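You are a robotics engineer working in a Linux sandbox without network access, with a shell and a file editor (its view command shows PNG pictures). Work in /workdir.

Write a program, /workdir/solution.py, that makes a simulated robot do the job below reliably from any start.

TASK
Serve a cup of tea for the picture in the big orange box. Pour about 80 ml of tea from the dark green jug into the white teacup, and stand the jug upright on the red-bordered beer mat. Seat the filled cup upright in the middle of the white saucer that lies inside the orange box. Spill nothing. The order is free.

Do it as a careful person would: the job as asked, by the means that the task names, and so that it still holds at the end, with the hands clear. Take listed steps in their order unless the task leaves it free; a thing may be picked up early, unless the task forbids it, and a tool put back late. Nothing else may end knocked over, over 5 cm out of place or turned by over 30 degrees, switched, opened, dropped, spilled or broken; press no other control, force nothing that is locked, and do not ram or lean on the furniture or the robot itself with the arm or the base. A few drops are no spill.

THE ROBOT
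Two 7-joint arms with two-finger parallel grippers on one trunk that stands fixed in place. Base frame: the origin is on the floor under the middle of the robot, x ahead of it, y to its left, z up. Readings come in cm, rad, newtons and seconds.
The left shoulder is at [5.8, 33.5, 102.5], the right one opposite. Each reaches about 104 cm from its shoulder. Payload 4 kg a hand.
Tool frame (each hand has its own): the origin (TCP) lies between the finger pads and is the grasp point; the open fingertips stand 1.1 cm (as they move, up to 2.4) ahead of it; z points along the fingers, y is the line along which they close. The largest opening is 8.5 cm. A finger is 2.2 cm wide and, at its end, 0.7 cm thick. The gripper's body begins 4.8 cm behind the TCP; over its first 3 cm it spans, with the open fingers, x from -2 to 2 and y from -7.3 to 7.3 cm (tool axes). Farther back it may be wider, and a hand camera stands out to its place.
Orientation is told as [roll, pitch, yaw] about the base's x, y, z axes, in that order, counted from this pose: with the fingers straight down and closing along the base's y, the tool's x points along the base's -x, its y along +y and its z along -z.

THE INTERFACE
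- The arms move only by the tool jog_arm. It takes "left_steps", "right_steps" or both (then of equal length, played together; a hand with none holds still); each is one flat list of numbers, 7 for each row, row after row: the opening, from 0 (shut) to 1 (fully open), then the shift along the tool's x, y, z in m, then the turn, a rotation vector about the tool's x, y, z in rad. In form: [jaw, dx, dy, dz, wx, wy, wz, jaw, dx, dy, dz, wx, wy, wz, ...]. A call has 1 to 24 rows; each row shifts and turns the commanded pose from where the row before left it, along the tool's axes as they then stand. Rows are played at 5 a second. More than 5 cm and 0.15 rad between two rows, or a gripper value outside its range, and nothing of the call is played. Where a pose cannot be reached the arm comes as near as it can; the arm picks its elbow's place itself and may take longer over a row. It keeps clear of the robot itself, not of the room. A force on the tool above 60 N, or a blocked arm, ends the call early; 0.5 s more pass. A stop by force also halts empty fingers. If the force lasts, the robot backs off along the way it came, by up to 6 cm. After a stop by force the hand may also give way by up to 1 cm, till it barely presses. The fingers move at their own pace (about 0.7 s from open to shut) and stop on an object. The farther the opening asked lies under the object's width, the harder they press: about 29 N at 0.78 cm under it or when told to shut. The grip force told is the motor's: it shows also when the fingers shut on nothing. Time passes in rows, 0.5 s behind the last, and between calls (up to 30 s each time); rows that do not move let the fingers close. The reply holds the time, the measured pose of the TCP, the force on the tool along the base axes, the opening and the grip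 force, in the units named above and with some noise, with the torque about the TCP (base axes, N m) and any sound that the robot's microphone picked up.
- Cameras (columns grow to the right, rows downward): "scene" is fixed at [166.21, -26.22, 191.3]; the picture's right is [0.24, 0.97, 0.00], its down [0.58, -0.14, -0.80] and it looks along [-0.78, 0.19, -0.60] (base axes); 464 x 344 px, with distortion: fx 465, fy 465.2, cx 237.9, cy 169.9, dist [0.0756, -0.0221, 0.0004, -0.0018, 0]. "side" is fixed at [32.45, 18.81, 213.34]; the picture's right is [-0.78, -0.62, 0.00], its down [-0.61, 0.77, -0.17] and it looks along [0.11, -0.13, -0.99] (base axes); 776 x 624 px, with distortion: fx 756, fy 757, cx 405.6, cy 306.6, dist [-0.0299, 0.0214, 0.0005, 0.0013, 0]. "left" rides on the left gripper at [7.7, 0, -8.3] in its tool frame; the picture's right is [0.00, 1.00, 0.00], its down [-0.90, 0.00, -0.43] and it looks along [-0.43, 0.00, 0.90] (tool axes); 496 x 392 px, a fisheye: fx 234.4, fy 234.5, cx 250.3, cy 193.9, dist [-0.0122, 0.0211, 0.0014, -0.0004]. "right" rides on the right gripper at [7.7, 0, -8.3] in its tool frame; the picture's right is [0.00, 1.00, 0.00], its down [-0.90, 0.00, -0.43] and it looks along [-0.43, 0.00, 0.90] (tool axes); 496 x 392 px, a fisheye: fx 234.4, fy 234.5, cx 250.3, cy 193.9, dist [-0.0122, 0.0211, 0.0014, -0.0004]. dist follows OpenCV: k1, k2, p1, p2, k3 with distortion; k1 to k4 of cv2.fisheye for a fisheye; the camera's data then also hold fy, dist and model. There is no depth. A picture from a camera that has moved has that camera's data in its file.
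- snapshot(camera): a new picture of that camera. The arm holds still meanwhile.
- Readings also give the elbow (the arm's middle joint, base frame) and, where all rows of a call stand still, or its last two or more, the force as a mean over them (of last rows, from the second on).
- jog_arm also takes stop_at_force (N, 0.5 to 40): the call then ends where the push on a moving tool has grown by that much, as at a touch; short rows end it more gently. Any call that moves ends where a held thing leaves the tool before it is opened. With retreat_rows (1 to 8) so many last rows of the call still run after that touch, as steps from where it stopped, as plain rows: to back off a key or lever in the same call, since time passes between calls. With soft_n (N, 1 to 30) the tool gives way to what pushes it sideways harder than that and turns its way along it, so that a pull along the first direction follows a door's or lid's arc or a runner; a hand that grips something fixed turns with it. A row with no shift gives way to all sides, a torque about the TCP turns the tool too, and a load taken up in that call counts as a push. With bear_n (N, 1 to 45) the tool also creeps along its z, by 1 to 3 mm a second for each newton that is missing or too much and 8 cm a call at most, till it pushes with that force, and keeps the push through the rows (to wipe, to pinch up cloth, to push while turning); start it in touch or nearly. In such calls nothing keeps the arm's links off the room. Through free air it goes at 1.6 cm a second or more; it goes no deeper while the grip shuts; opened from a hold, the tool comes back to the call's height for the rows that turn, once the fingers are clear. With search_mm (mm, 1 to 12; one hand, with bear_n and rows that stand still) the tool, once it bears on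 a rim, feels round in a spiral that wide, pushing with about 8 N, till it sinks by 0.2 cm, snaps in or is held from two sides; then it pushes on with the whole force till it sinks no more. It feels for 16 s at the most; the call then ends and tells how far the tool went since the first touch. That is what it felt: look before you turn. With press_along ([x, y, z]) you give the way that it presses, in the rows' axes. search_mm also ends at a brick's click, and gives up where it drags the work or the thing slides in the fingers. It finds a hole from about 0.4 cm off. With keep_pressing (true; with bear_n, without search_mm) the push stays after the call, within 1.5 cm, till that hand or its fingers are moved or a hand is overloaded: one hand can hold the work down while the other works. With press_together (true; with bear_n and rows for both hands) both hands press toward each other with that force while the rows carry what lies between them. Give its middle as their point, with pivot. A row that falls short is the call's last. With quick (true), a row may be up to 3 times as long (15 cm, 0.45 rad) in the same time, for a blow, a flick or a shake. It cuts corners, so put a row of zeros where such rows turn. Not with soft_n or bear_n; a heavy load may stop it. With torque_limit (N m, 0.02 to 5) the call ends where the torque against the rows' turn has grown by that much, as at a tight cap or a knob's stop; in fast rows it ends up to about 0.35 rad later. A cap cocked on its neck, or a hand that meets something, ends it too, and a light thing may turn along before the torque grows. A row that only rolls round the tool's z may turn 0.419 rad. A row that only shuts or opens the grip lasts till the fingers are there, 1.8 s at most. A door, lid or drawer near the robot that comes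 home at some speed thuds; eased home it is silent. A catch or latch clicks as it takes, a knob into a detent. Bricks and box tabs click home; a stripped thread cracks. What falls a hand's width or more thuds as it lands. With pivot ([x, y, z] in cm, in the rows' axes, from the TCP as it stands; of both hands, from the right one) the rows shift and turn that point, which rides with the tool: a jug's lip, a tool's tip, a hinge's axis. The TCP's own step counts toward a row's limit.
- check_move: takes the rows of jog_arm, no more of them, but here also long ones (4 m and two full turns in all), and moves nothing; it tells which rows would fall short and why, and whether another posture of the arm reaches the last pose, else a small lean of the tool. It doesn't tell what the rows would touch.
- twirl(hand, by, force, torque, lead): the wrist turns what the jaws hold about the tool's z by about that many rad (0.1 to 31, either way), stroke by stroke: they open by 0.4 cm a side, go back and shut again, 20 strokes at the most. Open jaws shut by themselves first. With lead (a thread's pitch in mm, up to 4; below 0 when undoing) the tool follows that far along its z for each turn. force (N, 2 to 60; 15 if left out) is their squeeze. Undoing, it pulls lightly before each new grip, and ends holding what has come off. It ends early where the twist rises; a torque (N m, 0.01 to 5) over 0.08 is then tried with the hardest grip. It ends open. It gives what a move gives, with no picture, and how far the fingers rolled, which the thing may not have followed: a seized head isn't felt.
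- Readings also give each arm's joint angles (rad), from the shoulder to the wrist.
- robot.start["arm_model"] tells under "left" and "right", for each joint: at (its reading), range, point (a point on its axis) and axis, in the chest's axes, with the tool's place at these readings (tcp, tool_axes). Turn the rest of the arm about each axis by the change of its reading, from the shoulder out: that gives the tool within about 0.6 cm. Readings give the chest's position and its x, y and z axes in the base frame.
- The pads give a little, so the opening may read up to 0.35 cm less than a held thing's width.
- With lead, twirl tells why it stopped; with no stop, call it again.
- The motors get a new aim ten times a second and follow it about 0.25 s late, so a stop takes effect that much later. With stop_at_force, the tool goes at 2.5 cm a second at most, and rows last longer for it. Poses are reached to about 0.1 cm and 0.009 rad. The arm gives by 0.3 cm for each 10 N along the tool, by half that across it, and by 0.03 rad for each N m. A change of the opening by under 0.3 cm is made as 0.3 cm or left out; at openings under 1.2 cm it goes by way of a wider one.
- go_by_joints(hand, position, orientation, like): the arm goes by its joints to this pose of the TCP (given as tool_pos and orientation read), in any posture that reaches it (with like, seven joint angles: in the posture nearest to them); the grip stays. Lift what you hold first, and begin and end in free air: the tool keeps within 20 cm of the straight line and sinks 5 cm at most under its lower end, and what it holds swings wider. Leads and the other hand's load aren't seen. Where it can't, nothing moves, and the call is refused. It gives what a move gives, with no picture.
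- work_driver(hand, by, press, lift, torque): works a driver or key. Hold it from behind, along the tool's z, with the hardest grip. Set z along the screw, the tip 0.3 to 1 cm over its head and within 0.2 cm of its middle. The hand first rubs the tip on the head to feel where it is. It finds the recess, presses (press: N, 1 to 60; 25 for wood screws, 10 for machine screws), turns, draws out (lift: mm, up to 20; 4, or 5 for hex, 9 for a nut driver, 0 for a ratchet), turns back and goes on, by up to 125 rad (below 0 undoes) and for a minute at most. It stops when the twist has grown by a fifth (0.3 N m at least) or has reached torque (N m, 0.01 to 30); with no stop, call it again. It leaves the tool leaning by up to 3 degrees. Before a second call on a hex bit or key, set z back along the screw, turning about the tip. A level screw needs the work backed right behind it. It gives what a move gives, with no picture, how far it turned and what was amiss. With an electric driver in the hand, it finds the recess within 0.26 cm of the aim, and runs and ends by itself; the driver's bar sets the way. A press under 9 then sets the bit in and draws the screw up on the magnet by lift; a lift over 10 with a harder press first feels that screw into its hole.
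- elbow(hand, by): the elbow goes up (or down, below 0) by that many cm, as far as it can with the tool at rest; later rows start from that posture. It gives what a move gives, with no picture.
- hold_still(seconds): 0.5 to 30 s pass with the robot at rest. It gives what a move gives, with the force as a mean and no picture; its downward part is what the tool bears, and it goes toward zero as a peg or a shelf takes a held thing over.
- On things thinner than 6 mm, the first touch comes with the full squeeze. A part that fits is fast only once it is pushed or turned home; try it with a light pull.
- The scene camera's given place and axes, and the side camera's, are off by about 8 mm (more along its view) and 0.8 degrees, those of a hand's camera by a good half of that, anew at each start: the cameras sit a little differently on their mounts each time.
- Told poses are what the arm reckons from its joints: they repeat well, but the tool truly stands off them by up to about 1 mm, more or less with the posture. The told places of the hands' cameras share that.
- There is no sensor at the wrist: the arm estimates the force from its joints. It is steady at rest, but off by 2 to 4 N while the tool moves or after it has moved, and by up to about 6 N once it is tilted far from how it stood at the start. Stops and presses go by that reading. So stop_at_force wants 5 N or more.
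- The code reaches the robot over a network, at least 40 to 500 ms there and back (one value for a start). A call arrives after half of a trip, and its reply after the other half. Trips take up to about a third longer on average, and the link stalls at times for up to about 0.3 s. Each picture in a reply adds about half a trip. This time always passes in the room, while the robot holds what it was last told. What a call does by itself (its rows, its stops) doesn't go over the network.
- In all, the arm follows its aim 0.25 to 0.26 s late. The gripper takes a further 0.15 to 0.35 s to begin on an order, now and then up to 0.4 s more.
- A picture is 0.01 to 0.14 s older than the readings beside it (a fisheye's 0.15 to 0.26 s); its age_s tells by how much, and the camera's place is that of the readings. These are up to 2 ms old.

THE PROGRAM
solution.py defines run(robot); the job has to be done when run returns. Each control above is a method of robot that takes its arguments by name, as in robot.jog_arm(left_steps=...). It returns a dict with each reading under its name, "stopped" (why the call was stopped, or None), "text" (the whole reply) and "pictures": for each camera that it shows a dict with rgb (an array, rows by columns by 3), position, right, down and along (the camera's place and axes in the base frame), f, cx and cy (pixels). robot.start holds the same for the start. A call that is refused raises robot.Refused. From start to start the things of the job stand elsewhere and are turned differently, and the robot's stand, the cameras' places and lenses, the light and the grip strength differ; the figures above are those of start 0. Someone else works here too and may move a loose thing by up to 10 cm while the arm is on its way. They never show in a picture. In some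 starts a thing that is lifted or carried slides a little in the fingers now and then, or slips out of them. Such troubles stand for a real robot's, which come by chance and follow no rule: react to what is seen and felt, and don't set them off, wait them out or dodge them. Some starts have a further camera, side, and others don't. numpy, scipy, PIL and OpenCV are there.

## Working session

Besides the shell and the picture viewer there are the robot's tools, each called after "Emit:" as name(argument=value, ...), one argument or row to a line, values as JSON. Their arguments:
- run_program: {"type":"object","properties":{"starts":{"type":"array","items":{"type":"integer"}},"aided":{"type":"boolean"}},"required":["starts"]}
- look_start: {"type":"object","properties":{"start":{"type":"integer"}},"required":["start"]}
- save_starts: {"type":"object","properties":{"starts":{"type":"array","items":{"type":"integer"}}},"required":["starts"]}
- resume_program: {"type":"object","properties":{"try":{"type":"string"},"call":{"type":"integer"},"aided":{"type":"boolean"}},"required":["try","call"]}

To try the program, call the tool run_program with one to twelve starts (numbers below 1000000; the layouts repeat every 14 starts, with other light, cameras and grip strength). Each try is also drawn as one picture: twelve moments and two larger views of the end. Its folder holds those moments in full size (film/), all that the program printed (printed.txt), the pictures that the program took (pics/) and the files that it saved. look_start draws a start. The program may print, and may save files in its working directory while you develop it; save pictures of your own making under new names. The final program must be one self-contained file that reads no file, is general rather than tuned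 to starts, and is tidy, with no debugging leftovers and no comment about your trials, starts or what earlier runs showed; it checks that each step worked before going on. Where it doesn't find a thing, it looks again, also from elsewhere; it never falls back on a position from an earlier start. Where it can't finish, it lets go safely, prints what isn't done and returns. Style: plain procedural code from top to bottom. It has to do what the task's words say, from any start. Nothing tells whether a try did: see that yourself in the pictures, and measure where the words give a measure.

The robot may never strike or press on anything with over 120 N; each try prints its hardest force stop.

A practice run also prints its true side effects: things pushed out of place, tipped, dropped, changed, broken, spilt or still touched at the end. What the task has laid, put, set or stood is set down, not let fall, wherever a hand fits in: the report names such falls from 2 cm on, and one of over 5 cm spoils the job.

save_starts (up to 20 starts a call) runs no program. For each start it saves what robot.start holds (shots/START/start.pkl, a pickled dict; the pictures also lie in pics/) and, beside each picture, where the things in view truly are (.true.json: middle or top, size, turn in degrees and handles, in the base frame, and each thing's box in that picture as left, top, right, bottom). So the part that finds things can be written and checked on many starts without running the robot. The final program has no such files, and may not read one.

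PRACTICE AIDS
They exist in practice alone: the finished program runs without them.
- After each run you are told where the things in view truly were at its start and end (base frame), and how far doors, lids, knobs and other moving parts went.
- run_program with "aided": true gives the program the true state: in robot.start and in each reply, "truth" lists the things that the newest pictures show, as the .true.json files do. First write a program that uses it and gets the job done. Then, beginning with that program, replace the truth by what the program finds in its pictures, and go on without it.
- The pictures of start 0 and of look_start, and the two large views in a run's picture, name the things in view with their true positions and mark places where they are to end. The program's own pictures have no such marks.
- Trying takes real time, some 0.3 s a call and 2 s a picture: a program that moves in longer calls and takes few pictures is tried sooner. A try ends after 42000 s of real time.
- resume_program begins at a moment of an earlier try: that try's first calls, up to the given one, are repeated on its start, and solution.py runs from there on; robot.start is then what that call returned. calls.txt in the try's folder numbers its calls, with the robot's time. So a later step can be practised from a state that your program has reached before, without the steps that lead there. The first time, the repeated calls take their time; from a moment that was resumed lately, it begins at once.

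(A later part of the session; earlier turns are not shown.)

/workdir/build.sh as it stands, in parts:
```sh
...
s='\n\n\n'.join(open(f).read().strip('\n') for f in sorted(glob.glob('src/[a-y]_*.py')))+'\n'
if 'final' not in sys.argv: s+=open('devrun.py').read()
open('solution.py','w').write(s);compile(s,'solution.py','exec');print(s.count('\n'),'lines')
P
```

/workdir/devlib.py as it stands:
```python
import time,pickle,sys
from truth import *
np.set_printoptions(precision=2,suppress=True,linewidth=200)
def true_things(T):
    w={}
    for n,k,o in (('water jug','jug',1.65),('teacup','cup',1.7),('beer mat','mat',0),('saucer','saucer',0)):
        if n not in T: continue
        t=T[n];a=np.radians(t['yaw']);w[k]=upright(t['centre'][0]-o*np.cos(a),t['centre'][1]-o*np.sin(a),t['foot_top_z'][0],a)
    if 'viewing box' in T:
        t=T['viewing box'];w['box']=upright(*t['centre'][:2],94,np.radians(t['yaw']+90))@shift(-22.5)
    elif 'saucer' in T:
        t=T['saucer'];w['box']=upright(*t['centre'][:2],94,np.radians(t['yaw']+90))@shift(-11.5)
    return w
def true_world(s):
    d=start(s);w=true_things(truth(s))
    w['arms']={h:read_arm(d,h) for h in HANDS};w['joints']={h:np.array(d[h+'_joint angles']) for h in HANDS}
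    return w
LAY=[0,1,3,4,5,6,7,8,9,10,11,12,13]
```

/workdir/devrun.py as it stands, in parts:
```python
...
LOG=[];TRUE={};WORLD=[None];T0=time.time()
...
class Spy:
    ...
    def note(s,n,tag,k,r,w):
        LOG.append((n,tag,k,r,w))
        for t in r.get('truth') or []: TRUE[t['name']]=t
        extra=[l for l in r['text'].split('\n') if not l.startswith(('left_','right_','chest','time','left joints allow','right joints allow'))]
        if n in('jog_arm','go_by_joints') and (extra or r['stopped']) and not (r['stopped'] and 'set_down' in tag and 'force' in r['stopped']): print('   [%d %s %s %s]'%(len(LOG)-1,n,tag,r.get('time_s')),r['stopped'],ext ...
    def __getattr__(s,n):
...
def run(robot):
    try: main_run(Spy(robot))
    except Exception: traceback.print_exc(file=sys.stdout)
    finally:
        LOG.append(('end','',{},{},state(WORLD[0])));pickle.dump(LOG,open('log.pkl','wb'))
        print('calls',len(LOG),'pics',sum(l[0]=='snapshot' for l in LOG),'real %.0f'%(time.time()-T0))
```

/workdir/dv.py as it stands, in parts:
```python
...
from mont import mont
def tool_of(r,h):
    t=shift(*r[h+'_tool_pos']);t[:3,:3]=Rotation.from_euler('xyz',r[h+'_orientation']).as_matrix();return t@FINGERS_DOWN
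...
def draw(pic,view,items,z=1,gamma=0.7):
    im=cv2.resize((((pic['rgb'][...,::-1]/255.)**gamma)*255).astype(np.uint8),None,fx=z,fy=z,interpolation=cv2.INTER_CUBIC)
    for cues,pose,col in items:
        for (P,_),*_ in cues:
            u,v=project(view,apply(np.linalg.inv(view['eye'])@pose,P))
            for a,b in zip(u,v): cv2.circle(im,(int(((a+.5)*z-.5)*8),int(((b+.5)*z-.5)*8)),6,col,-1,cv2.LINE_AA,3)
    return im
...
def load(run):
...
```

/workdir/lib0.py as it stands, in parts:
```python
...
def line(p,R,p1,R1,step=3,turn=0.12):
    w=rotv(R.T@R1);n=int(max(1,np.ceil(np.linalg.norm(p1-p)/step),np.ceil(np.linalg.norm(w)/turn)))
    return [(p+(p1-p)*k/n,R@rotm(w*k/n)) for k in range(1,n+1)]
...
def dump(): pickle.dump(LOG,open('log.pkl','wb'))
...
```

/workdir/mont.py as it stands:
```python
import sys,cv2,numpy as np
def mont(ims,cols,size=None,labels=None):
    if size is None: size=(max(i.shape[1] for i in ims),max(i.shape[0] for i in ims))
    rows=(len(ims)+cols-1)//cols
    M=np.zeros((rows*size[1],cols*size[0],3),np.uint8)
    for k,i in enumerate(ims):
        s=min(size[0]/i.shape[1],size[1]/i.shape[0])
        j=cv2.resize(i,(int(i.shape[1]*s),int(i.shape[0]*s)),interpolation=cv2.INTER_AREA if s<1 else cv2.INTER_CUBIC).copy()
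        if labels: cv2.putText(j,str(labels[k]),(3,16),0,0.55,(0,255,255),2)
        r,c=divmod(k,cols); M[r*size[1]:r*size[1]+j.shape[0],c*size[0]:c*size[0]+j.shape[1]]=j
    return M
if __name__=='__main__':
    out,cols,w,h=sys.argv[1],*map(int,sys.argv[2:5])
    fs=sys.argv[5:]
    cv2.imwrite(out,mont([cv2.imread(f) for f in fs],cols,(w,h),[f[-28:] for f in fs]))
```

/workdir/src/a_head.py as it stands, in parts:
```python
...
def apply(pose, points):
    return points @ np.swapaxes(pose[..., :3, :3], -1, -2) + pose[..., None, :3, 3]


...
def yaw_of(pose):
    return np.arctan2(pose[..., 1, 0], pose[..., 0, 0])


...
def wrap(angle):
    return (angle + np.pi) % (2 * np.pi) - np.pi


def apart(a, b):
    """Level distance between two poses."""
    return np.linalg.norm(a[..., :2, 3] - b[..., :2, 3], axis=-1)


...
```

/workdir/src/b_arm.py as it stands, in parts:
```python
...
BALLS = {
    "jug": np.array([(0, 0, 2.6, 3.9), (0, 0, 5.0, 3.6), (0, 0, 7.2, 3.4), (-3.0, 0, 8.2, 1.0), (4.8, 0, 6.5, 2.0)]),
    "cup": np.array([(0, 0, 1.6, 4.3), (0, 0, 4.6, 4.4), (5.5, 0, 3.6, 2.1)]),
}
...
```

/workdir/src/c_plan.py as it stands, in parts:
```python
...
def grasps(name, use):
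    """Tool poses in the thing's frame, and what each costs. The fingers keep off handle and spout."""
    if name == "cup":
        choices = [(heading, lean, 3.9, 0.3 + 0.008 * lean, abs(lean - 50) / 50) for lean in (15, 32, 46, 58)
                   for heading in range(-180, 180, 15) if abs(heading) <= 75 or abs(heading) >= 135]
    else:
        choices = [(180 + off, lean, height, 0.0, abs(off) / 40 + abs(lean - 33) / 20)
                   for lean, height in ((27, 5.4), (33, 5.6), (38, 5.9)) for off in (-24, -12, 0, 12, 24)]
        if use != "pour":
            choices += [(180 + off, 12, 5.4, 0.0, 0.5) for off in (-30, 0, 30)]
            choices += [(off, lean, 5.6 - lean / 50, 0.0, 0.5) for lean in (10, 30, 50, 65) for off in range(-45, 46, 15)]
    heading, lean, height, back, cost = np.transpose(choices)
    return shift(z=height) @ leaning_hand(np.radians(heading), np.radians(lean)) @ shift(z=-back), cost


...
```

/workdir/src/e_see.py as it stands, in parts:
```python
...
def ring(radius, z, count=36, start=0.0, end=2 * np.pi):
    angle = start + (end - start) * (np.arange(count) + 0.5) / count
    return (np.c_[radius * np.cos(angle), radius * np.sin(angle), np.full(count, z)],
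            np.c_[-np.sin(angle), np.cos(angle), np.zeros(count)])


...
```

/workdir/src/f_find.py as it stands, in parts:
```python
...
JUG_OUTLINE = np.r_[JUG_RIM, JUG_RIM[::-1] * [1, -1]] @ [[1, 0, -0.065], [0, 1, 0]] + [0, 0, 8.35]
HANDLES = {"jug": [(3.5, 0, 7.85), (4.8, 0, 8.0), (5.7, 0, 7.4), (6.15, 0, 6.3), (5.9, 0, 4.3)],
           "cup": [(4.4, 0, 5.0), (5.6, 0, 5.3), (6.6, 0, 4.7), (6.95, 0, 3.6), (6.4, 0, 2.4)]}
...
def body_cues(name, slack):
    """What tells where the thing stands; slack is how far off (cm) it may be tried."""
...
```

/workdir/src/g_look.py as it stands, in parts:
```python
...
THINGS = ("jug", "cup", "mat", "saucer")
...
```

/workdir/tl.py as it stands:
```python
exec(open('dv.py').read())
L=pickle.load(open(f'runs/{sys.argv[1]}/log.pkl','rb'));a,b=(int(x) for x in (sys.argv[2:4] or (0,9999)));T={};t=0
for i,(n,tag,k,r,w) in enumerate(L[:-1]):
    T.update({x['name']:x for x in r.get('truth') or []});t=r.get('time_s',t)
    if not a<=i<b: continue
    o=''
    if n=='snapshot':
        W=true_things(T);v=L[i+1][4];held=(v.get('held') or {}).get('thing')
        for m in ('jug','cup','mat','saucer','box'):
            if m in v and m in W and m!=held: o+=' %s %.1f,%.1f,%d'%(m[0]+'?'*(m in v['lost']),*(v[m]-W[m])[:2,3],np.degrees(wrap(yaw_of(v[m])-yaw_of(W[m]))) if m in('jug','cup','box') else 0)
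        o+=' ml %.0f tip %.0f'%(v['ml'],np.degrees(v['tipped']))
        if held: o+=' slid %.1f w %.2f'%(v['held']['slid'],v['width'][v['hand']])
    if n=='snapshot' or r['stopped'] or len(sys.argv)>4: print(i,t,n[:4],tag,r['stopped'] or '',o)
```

```bash
cd /workdir && cat > d6.py <<'E'
# bad sightings and false losses: d6.py RUNS
exec(open('dv.py').read())
ims=[];lab=[]
for run in sys.argv[1:]:
    for i,tag,v,p,w,a,W in load(run):
        held=(w['held'] or {}).get('thing')
        for n in THINGS:
            if n==held or n not in a or n not in W: continue
            new=n not in w or not np.array_equal(w[n],a[n]);e=apart(a[n],W[n]);y=abs(np.degrees(wrap(yaw_of(a[n])-yaw_of(W[n])))) if n in BALLS else 0
            if new and (e>1.0 or y>12) or n in a['lost'] and (n not in w['lost'] or tag=='put'):
                print(run,i,tag,n,'held',held,'err %.1f yaw %.0f d %.0f'%(e,y,np.linalg.norm(a[n][:3,3]-v['eye'][:3,3])),'LOST'*(n in a['lost']))
                ims.append(draw(p,v,[(body_cues(n,.3)[:1],a[n],(0,255,255))]));lab.append(f'{run[9:]} {i} {n}')
if ims: cv2.imwrite('my/a.png',mont(ims[:16],4,labels=lab))
E
OMP_NUM_THREADS=1 python d6.py 017_start{1,3,4,6,8,9,11,19,26} | cut -c1-190
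```

```text
017_start4 62 pick cup held None err 1.4 yaw 1 d 35 
017_start4 62 pick mat held None err 1.6 yaw 0 d 42 
017_start4 65 pick cup held None err 1.4 yaw 1 d 32 
017_start4 65 pick mat held None err 1.5 yaw 0 d 38 
017_start4 68 pick mat held jug err 1.5 yaw 0 d 34 
017_start4 70 carry mat held jug err 1.5 yaw 0 d 35 
017_start4 72 carry cup held jug err 1.1 yaw 2 d 25 
017_start4 104 carry cup held jug err 1.6 yaw 0 d 30 
017_start4 148 carry saucer held cup err 1.2 yaw 0 d 34 
017_start4 157 put jug held None err 0.3 yaw 0 d 61 LOST
017_start4 165 survey/look_at jug held None err 0.4 yaw 12 d 41 
017_start6 10 survey/look_at jug held None err 0.6 yaw 118 d 47 
017_start6 32 carry jug held cup err 2.7 yaw 24 d 28 
017_start6 34 carry jug held cup err 2.7 yaw 26 d 28 
017_start6 39 put jug held None err 0.7 yaw 96 d 40 
017_start6 98 pour cup held jug err 0.5 yaw 17 d 15 
017_start6 130 pick jug held None err 0.6 yaw 128 d 26 
017_start6 133 pick jug held cup err 0.9 yaw 159 d 22 
017_start6 135 carry jug held cup err 0.3 yaw 159 d 23 
017_start6 145 carry jug held cup err 15.8 yaw 24 d 43 
017_start6 147 carry jug held cup err 16.0 yaw 21 d 44 
017_start6 149 carry jug held cup err 17.2 yaw 15 d 47 
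017_start6 167 pick jug held None err 17.2 yaw 15 d 25 LOST
017_start8 101 carry jug held cup err 0.3 yaw 0 d 37 LOST
017_start8 103 carry jug held cup err 1.3 yaw 0 d 42 
017_start8 105 carry jug held cup err 1.1 yaw 2 d 42 
017_start8 107 carry jug held cup err 1.6 yaw 2 d 46 
017_start8 109 carry jug held cup err 1.9 yaw 2 d 50 
017_start8 138 pick jug held None err 0.2 yaw 0 d 26 LOST
017_start9 112 pour cup held jug err 0.1 yaw 121 d 13 
017_start9 115 pour cup held jug err 0.1 yaw 121 d 13 
017_start9 119 pour cup held jug err 0.2 yaw 121 d 19 
017_start9 120 carry cup held jug err 0.2 yaw 121 d 19 
017_start9 137 pick jug held None err 6.5 yaw 94 d 35 
017_start9 155 carry saucer held cup err 1.1 yaw 0 d 37 
017_start9 177 pick jug held None err 1.9 yaw 166 d 25 
017_start9 179 pick jug held None err 0.2 yaw 4 d 24 LOST
017_start11 131 put jug held None err 0.7 yaw 0 d 49 LOST
017_start19 138 carry jug held cup err 3.7 yaw 41 d 50 
017_start19 142 carry saucer held cup err 1.0 yaw 0 d 33 
017_start19 167 pick jug held None err 0.2 yaw 1 d 26 LOST
017_start26 169 carry jug held cup err 1.2 yaw 6 d 34 
017_start26 190 put jug held None err 1.2 yaw 6 d 76 LOST
```

View /workdir/my/a.png

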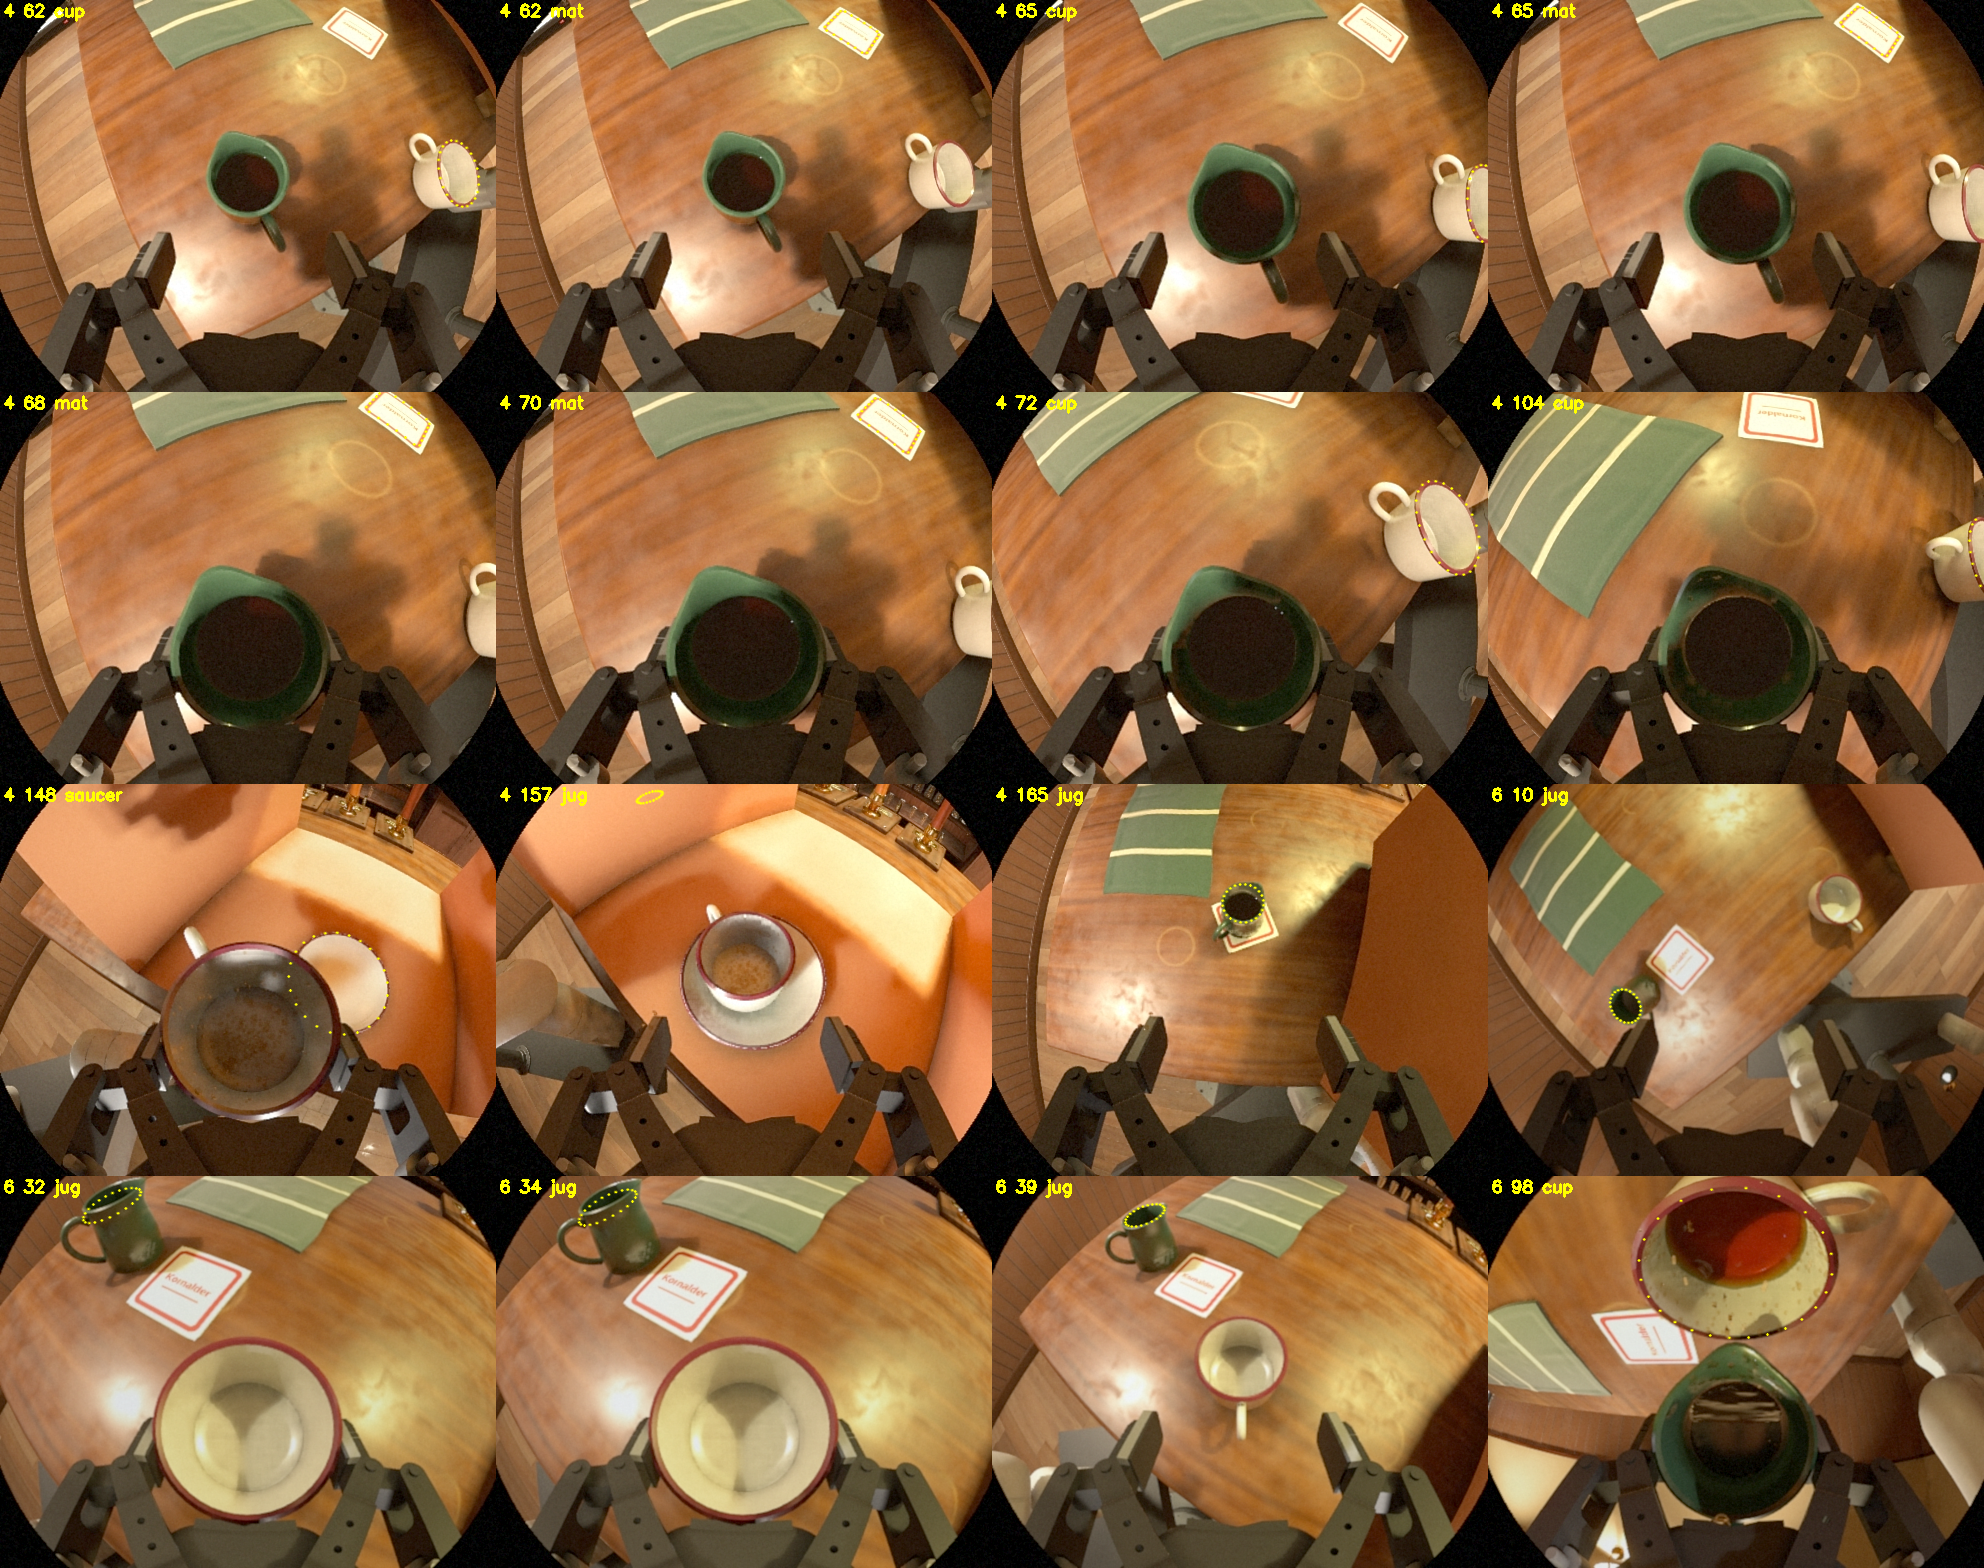

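```bash
cd /workdir && sed -n 129,137p runs/017_start0/calls.txt | cut -c1-120; sed -n 24,31p runs/017_start13/calls.txt | cut -c1-120; python - <<'E'
import re
s=open('devrun.py').read()
s=s.replace("pickle.dump(LOG,open('log.pkl','wb'))","[pickle.dump(LOG[k:k+100],open('log%02d.pkl'%(k//100),'wb')) for k in range(0,len(LOG),100)]")
s=s.replace("print('   [%d %s %s %s]'%(len(LOG)-1,n,tag,r.get('time_s')),r['stopped'],extra)","print('   [%d %s]'%(len(LOG)-1,tag),'; '.join(x[:70] for x in extra))")
open('devrun.py','w').write(s)
import glob
for f in glob.glob('*.py'):
    if f in('solution.py','devrun.py'): continue
    s=open(f).read();t=re.sub(r"pickle\.load\(open\(f'runs/\{([^}]*)\}/log\.pkl','rb'\)\)",r"getlog(\1)",s)
    if t!=s and "dv.py" in s or f=='dv.py':
        if f=='dv.py': t=t.replace("def tool_of","def getlog(run): return sum([pickle.load(open(f,'rb')) for f in sorted(glob.glob(f'runs/{run}/log*.pkl'))],[])\ndef tool_of",1)
        open(f,'w').write(t)
E
grep -c getlog dv.py tl.py; python -c "
import cv2
a=cv2.imread('runs/017_start0/film.png');print(a.shape)"
```

```text
129 270.1 s snapshot
130 272.8 s jog_arm
131 275.9 s jog_arm
132 276.2 s snapshot
133 280.4 s jog_arm
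134 283.4 s jog_arm
135 286.7 s go_by_joints
136 287.0 s snapshot
137 291.8 s go_by_joints
24 61.1 s go_by_joints
25 63.4 s go_by_joints
26 66.4 s go_by_joints
27 68.2 s go_by_joints
28 68.4 s snapshot
29 85.9 s go_by_joints
30 88.4 s go_by_joints
31 91.2 s go_by_joints
dv.py:4
tl.py:1
(1000, 1280, 3)
```

View /workdir/runs/017_start0/film.png

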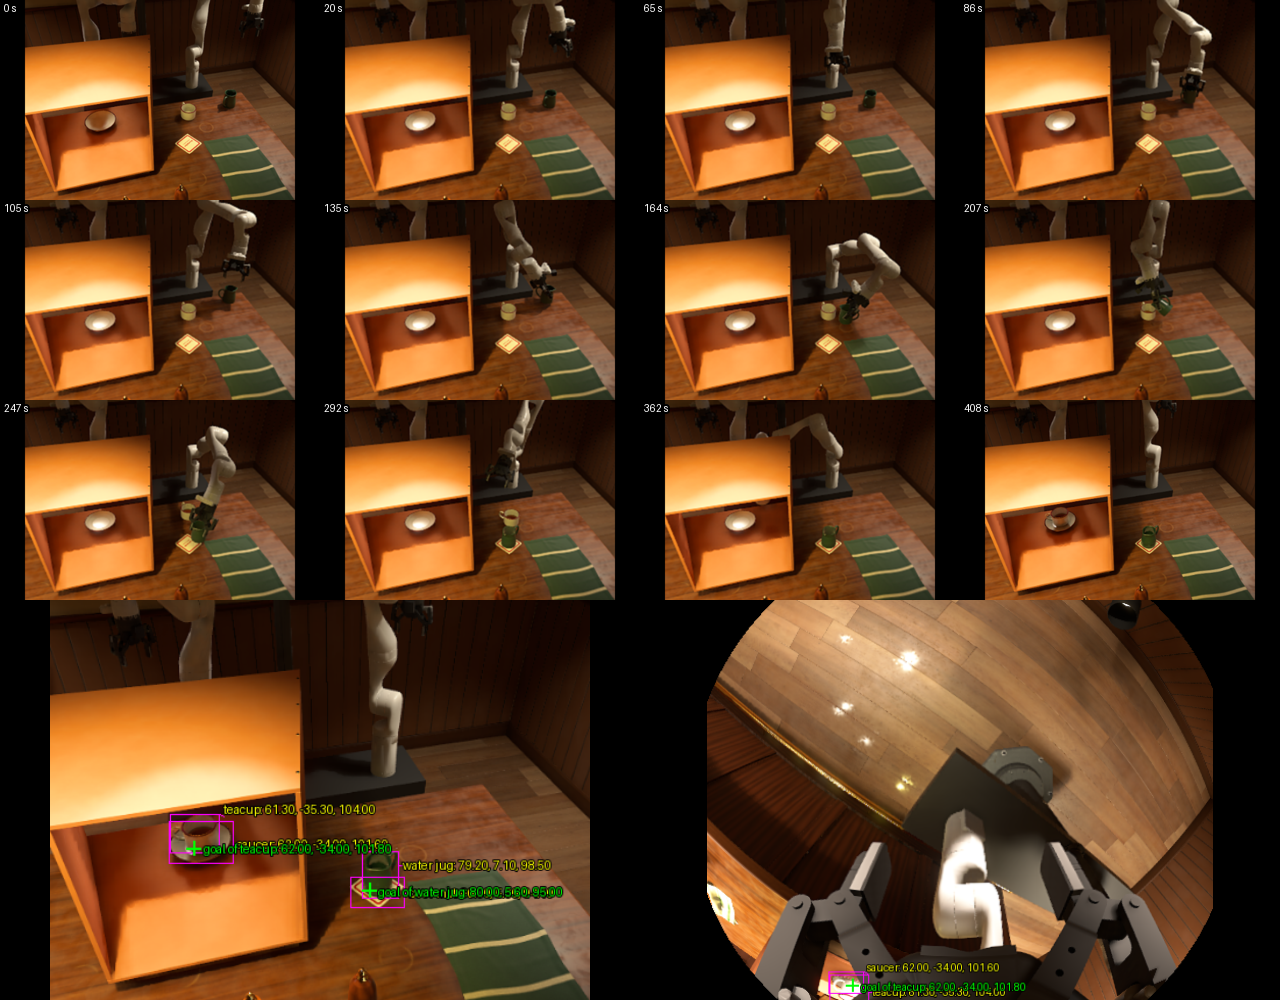

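```bash
cd /workdir && cat > g3.py <<'E'
exec(open('dv.py').read())
def pts(n):
    H=line(HANDLES[n],.2)[0];H=np.c_[H,np.full(len(H),.45)]
    R=line(JUG_OUTLINE,.2)[0] if n=='jug' else ring(4.05,6.2,80)[0]
    return np.r_[H,np.c_[R,np.zeros(len(R))]]
def clear(n,g):
    P=pts(n);x,y,z=np.abs(apply(np.linalg.inv(g),P[:,:3]).T)*[[1],[1],[0]]+apply(np.linalg.inv(g),P[:,:3]).T*[[0],[0],[1]]
    palm=np.hypot(np.maximum(x-2,0),np.maximum(z+4.85,0));body=np.hypot(np.maximum(np.hypot(x,y)-3.8,0),np.maximum(z+8.3,0))
    inner=np.interp(z,[-5.6,-4.65,-2.9,-2.6],[2.05,2.85,4.2,4.26]);kn=np.hypot(np.maximum(x-2,0),np.maximum((inner-y)*.75,0))+9*(z>-2.7)
    pad=np.hypot(np.maximum(x-1.1,0),np.maximum(4.26-y,0))+9*(P[:,3]==0)
    return [(np.minimum(palm,body)-P[:,3]).min(),(kn-P[:,3]).min(),(pad-P[:,3]).min()]
for n,use in (('cup','serve'),('jug','move')):
    G,_=grasps(n,use);T={}
    for g in G:
        h=round(np.degrees(np.arctan2(g[1,2],g[0,2])));l=round(np.degrees(np.arccos(-g[2,2])))
        if h>=0 or h==-180: T.setdefault(l,[]).append('%d:%.1f/%.1f/%.1f'%(abs(h),*clear(n,g)))
    for l in T: print(n,l,' '.join(T[l]))
E
OMP_NUM_THREADS=1 python g3.py
```

```text
cup 15 180:2.3/1.9/4.7 0:2.3/1.9/5.1 15:2.3/1.8/4.1 30:2.3/1.8/3.1 45:2.3/1.9/2.1 60:2.3/1.8/1.0 75:2.3/1.8/-0.3 135:2.3/1.9/1.5 150:2.3/1.8/2.7 165:2.3/1.8/3.7
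cup 32 180:1.3/0.8/4.3 0:1.3/0.8/4.9 15:1.3/0.8/3.8 30:1.3/0.8/2.6 45:1.3/0.8/1.6 60:1.3/0.8/0.4 75:1.3/0.8/-0.5 135:1.3/0.3/1.0 150:1.3/0.8/2.1 165:1.3/0.8/3.2
cup 46 180:0.6/0.8/4.0 0:1.0/0.8/4.4 15:1.0/0.8/3.0 30:1.0/0.8/1.6 45:1.0/0.8/0.6 60:1.0/0.8/-0.3 75:1.0/0.8/-0.5 135:1.0/-0.5/0.3 150:0.7/0.2/1.5 165:0.6/0.8/2.8
cup 58 180:-0.4/0.9/3.8 0:1.0/0.9/4.0 15:1.0/0.9/2.3 30:1.0/0.9/0.8 45:1.0/0.9/-0.3 60:1.0/0.9/-0.5 75:1.0/0.9/-0.5 135:0.8/-0.5/-0.3 150:0.0/-0.4/1.0 165:-0.3/0.4/2.4
jug 27 156:0.4/0.7/2.4 168:0.4/0.9/3.2 180:0.5/0.9/3.9
jug 33 156:0.1/0.5/2.2 168:0.2/1.0/3.1 180:0.2/1.0/3.9
jug 38 156:0.1/0.4/2.1 168:0.1/1.1/3.0 180:0.1/1.2/3.8
jug 12 150:1.4/0.8/2.4 180:1.5/0.8/4.2
jug 10 0:1.3/0.8/4.7 15:1.3/0.8/3.9 30:1.2/0.8/3.0 45:1.2/0.6/2.1
jug 30 0:0.0/0.7/5.0 15:0.0/0.7/4.0 30:0.0/0.5/2.8 45:0.2/0.2/1.8
jug 50 0:0.0/0.8/4.5 15:0.0/0.7/3.2 30:0.0/0.4/2.0 45:0.0/0.1/1.0
jug 65 0:0.3/1.3/4.1 15:0.3/1.0/2.6 30:0.4/0.8/1.3 45:0.6/0.8/0.3
```

```bash
cd /workdir && cat > ed.py <<'E'
def sub(f,*pairs):
    s=open('src/'+f).read()
    for a,b in zip(pairs[::2],pairs[1::2]):
        if isinstance(a,tuple):
            i=s.index(a[0]);j=s.index(a[1],i) if a[1] else len(s);s=s[:i]+b+s[j:]
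        else:
            assert s.count(a)==1,(f,a,s.count(a));s=s.replace(a,b)
    open('src/'+f,'w').write(s)
E
sed -i 's/pad=np.hypot(np.maximum(x-1.1,0),np.maximum(4.26-y,0))/pad=np.hypot(np.hypot(np.maximum(x-1.1,0),np.maximum(z-1.4,0)),np.maximum(4.0-y,0))/' g3.py && python - <<'E'
from ed import sub
sub('c_plan.py',('    if name == "cup":\n        choices','    heading, lean, height, back'),'''    if name == "cup":
        choices = [(heading, lean, 3.9, 0.3 + 0.008 * lean, abs(lean - 50) / 50)
                   for lean, ahead, behind in ((15, 60, 135), (32, 60, 150), (44, 75, 165), (58, 75, 999))
                   for heading in range(-180, 180, 15) if abs(heading) <= ahead or abs(heading) >= behind]
    else:
        choices = [(180 + off, lean, height, 0.0, abs(off) / 40 + abs(lean - 33) / 20)
                   for lean, height in ((27, 5.4), (33, 5.6), (38, 5.9)) for off in (-24, -12, 0, 12, 24)]
        if use != "pour":
            choices += [(180 + off, 12, 5.4, 0.0, 0.5) for off in (-30, 0, 30)]
            choices += [(off, lean, 5.6 - lean / 80, min(lean / 50, 0.6), 0.8) for lean in (10, 30, 50, 65) for off in range(-45, 46, 15)]
''')
E
OMP_NUM_THREADS=1 python g3.py | grep -v "jug [23][378]"
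```

```text
cup 15 180:2.3/1.9/4.5 0:2.3/1.9/4.9 15:2.3/1.8/4.0 30:2.3/1.8/3.0 45:2.3/1.9/2.0 60:2.3/1.8/0.9 135:2.3/1.9/1.4 150:2.3/1.8/2.5 165:2.3/1.8/3.5
cup 32 180:1.3/0.8/4.1 0:1.3/0.8/4.8 15:1.3/0.8/3.8 30:1.3/0.8/2.9 45:1.3/0.8/1.9 60:1.3/0.8/1.0 150:1.3/0.8/1.9 165:1.3/0.8/3.0
cup 44 180:0.8/0.8/3.8 0:1.0/0.8/4.7 15:1.0/0.8/3.8 30:1.0/0.8/2.8 45:1.0/0.8/1.8 60:1.0/0.8/0.8 75:1.0/0.8/0.0 165:0.7/0.8/2.6
cup 58 0:1.0/0.9/4.8 15:1.0/0.9/3.9 30:1.0/0.9/2.9 45:1.0/0.9/1.8 60:1.0/0.9/0.8 75:1.0/0.9/0.0
jug 12 150:1.4/0.8/2.2 180:1.5/0.8/4.0
jug 10 0:1.6/0.9/4.5 15:1.5/0.9/3.7 30:1.5/0.9/2.8 45:1.5/0.7/1.9
jug 30 0:0.6/1.0/4.8 15:0.7/1.1/4.0 30:0.8/0.9/3.2 45:1.0/0.6/2.4
jug 50 0:0.2/1.2/4.8 15:0.3/1.2/4.1 30:0.5/0.9/3.4 45:0.8/0.6/2.5
jug 65 0:0.4/1.6/4.8 15:0.5/1.4/4.1 30:0.8/1.0/3.3 45:1.1/0.9/2.6
```

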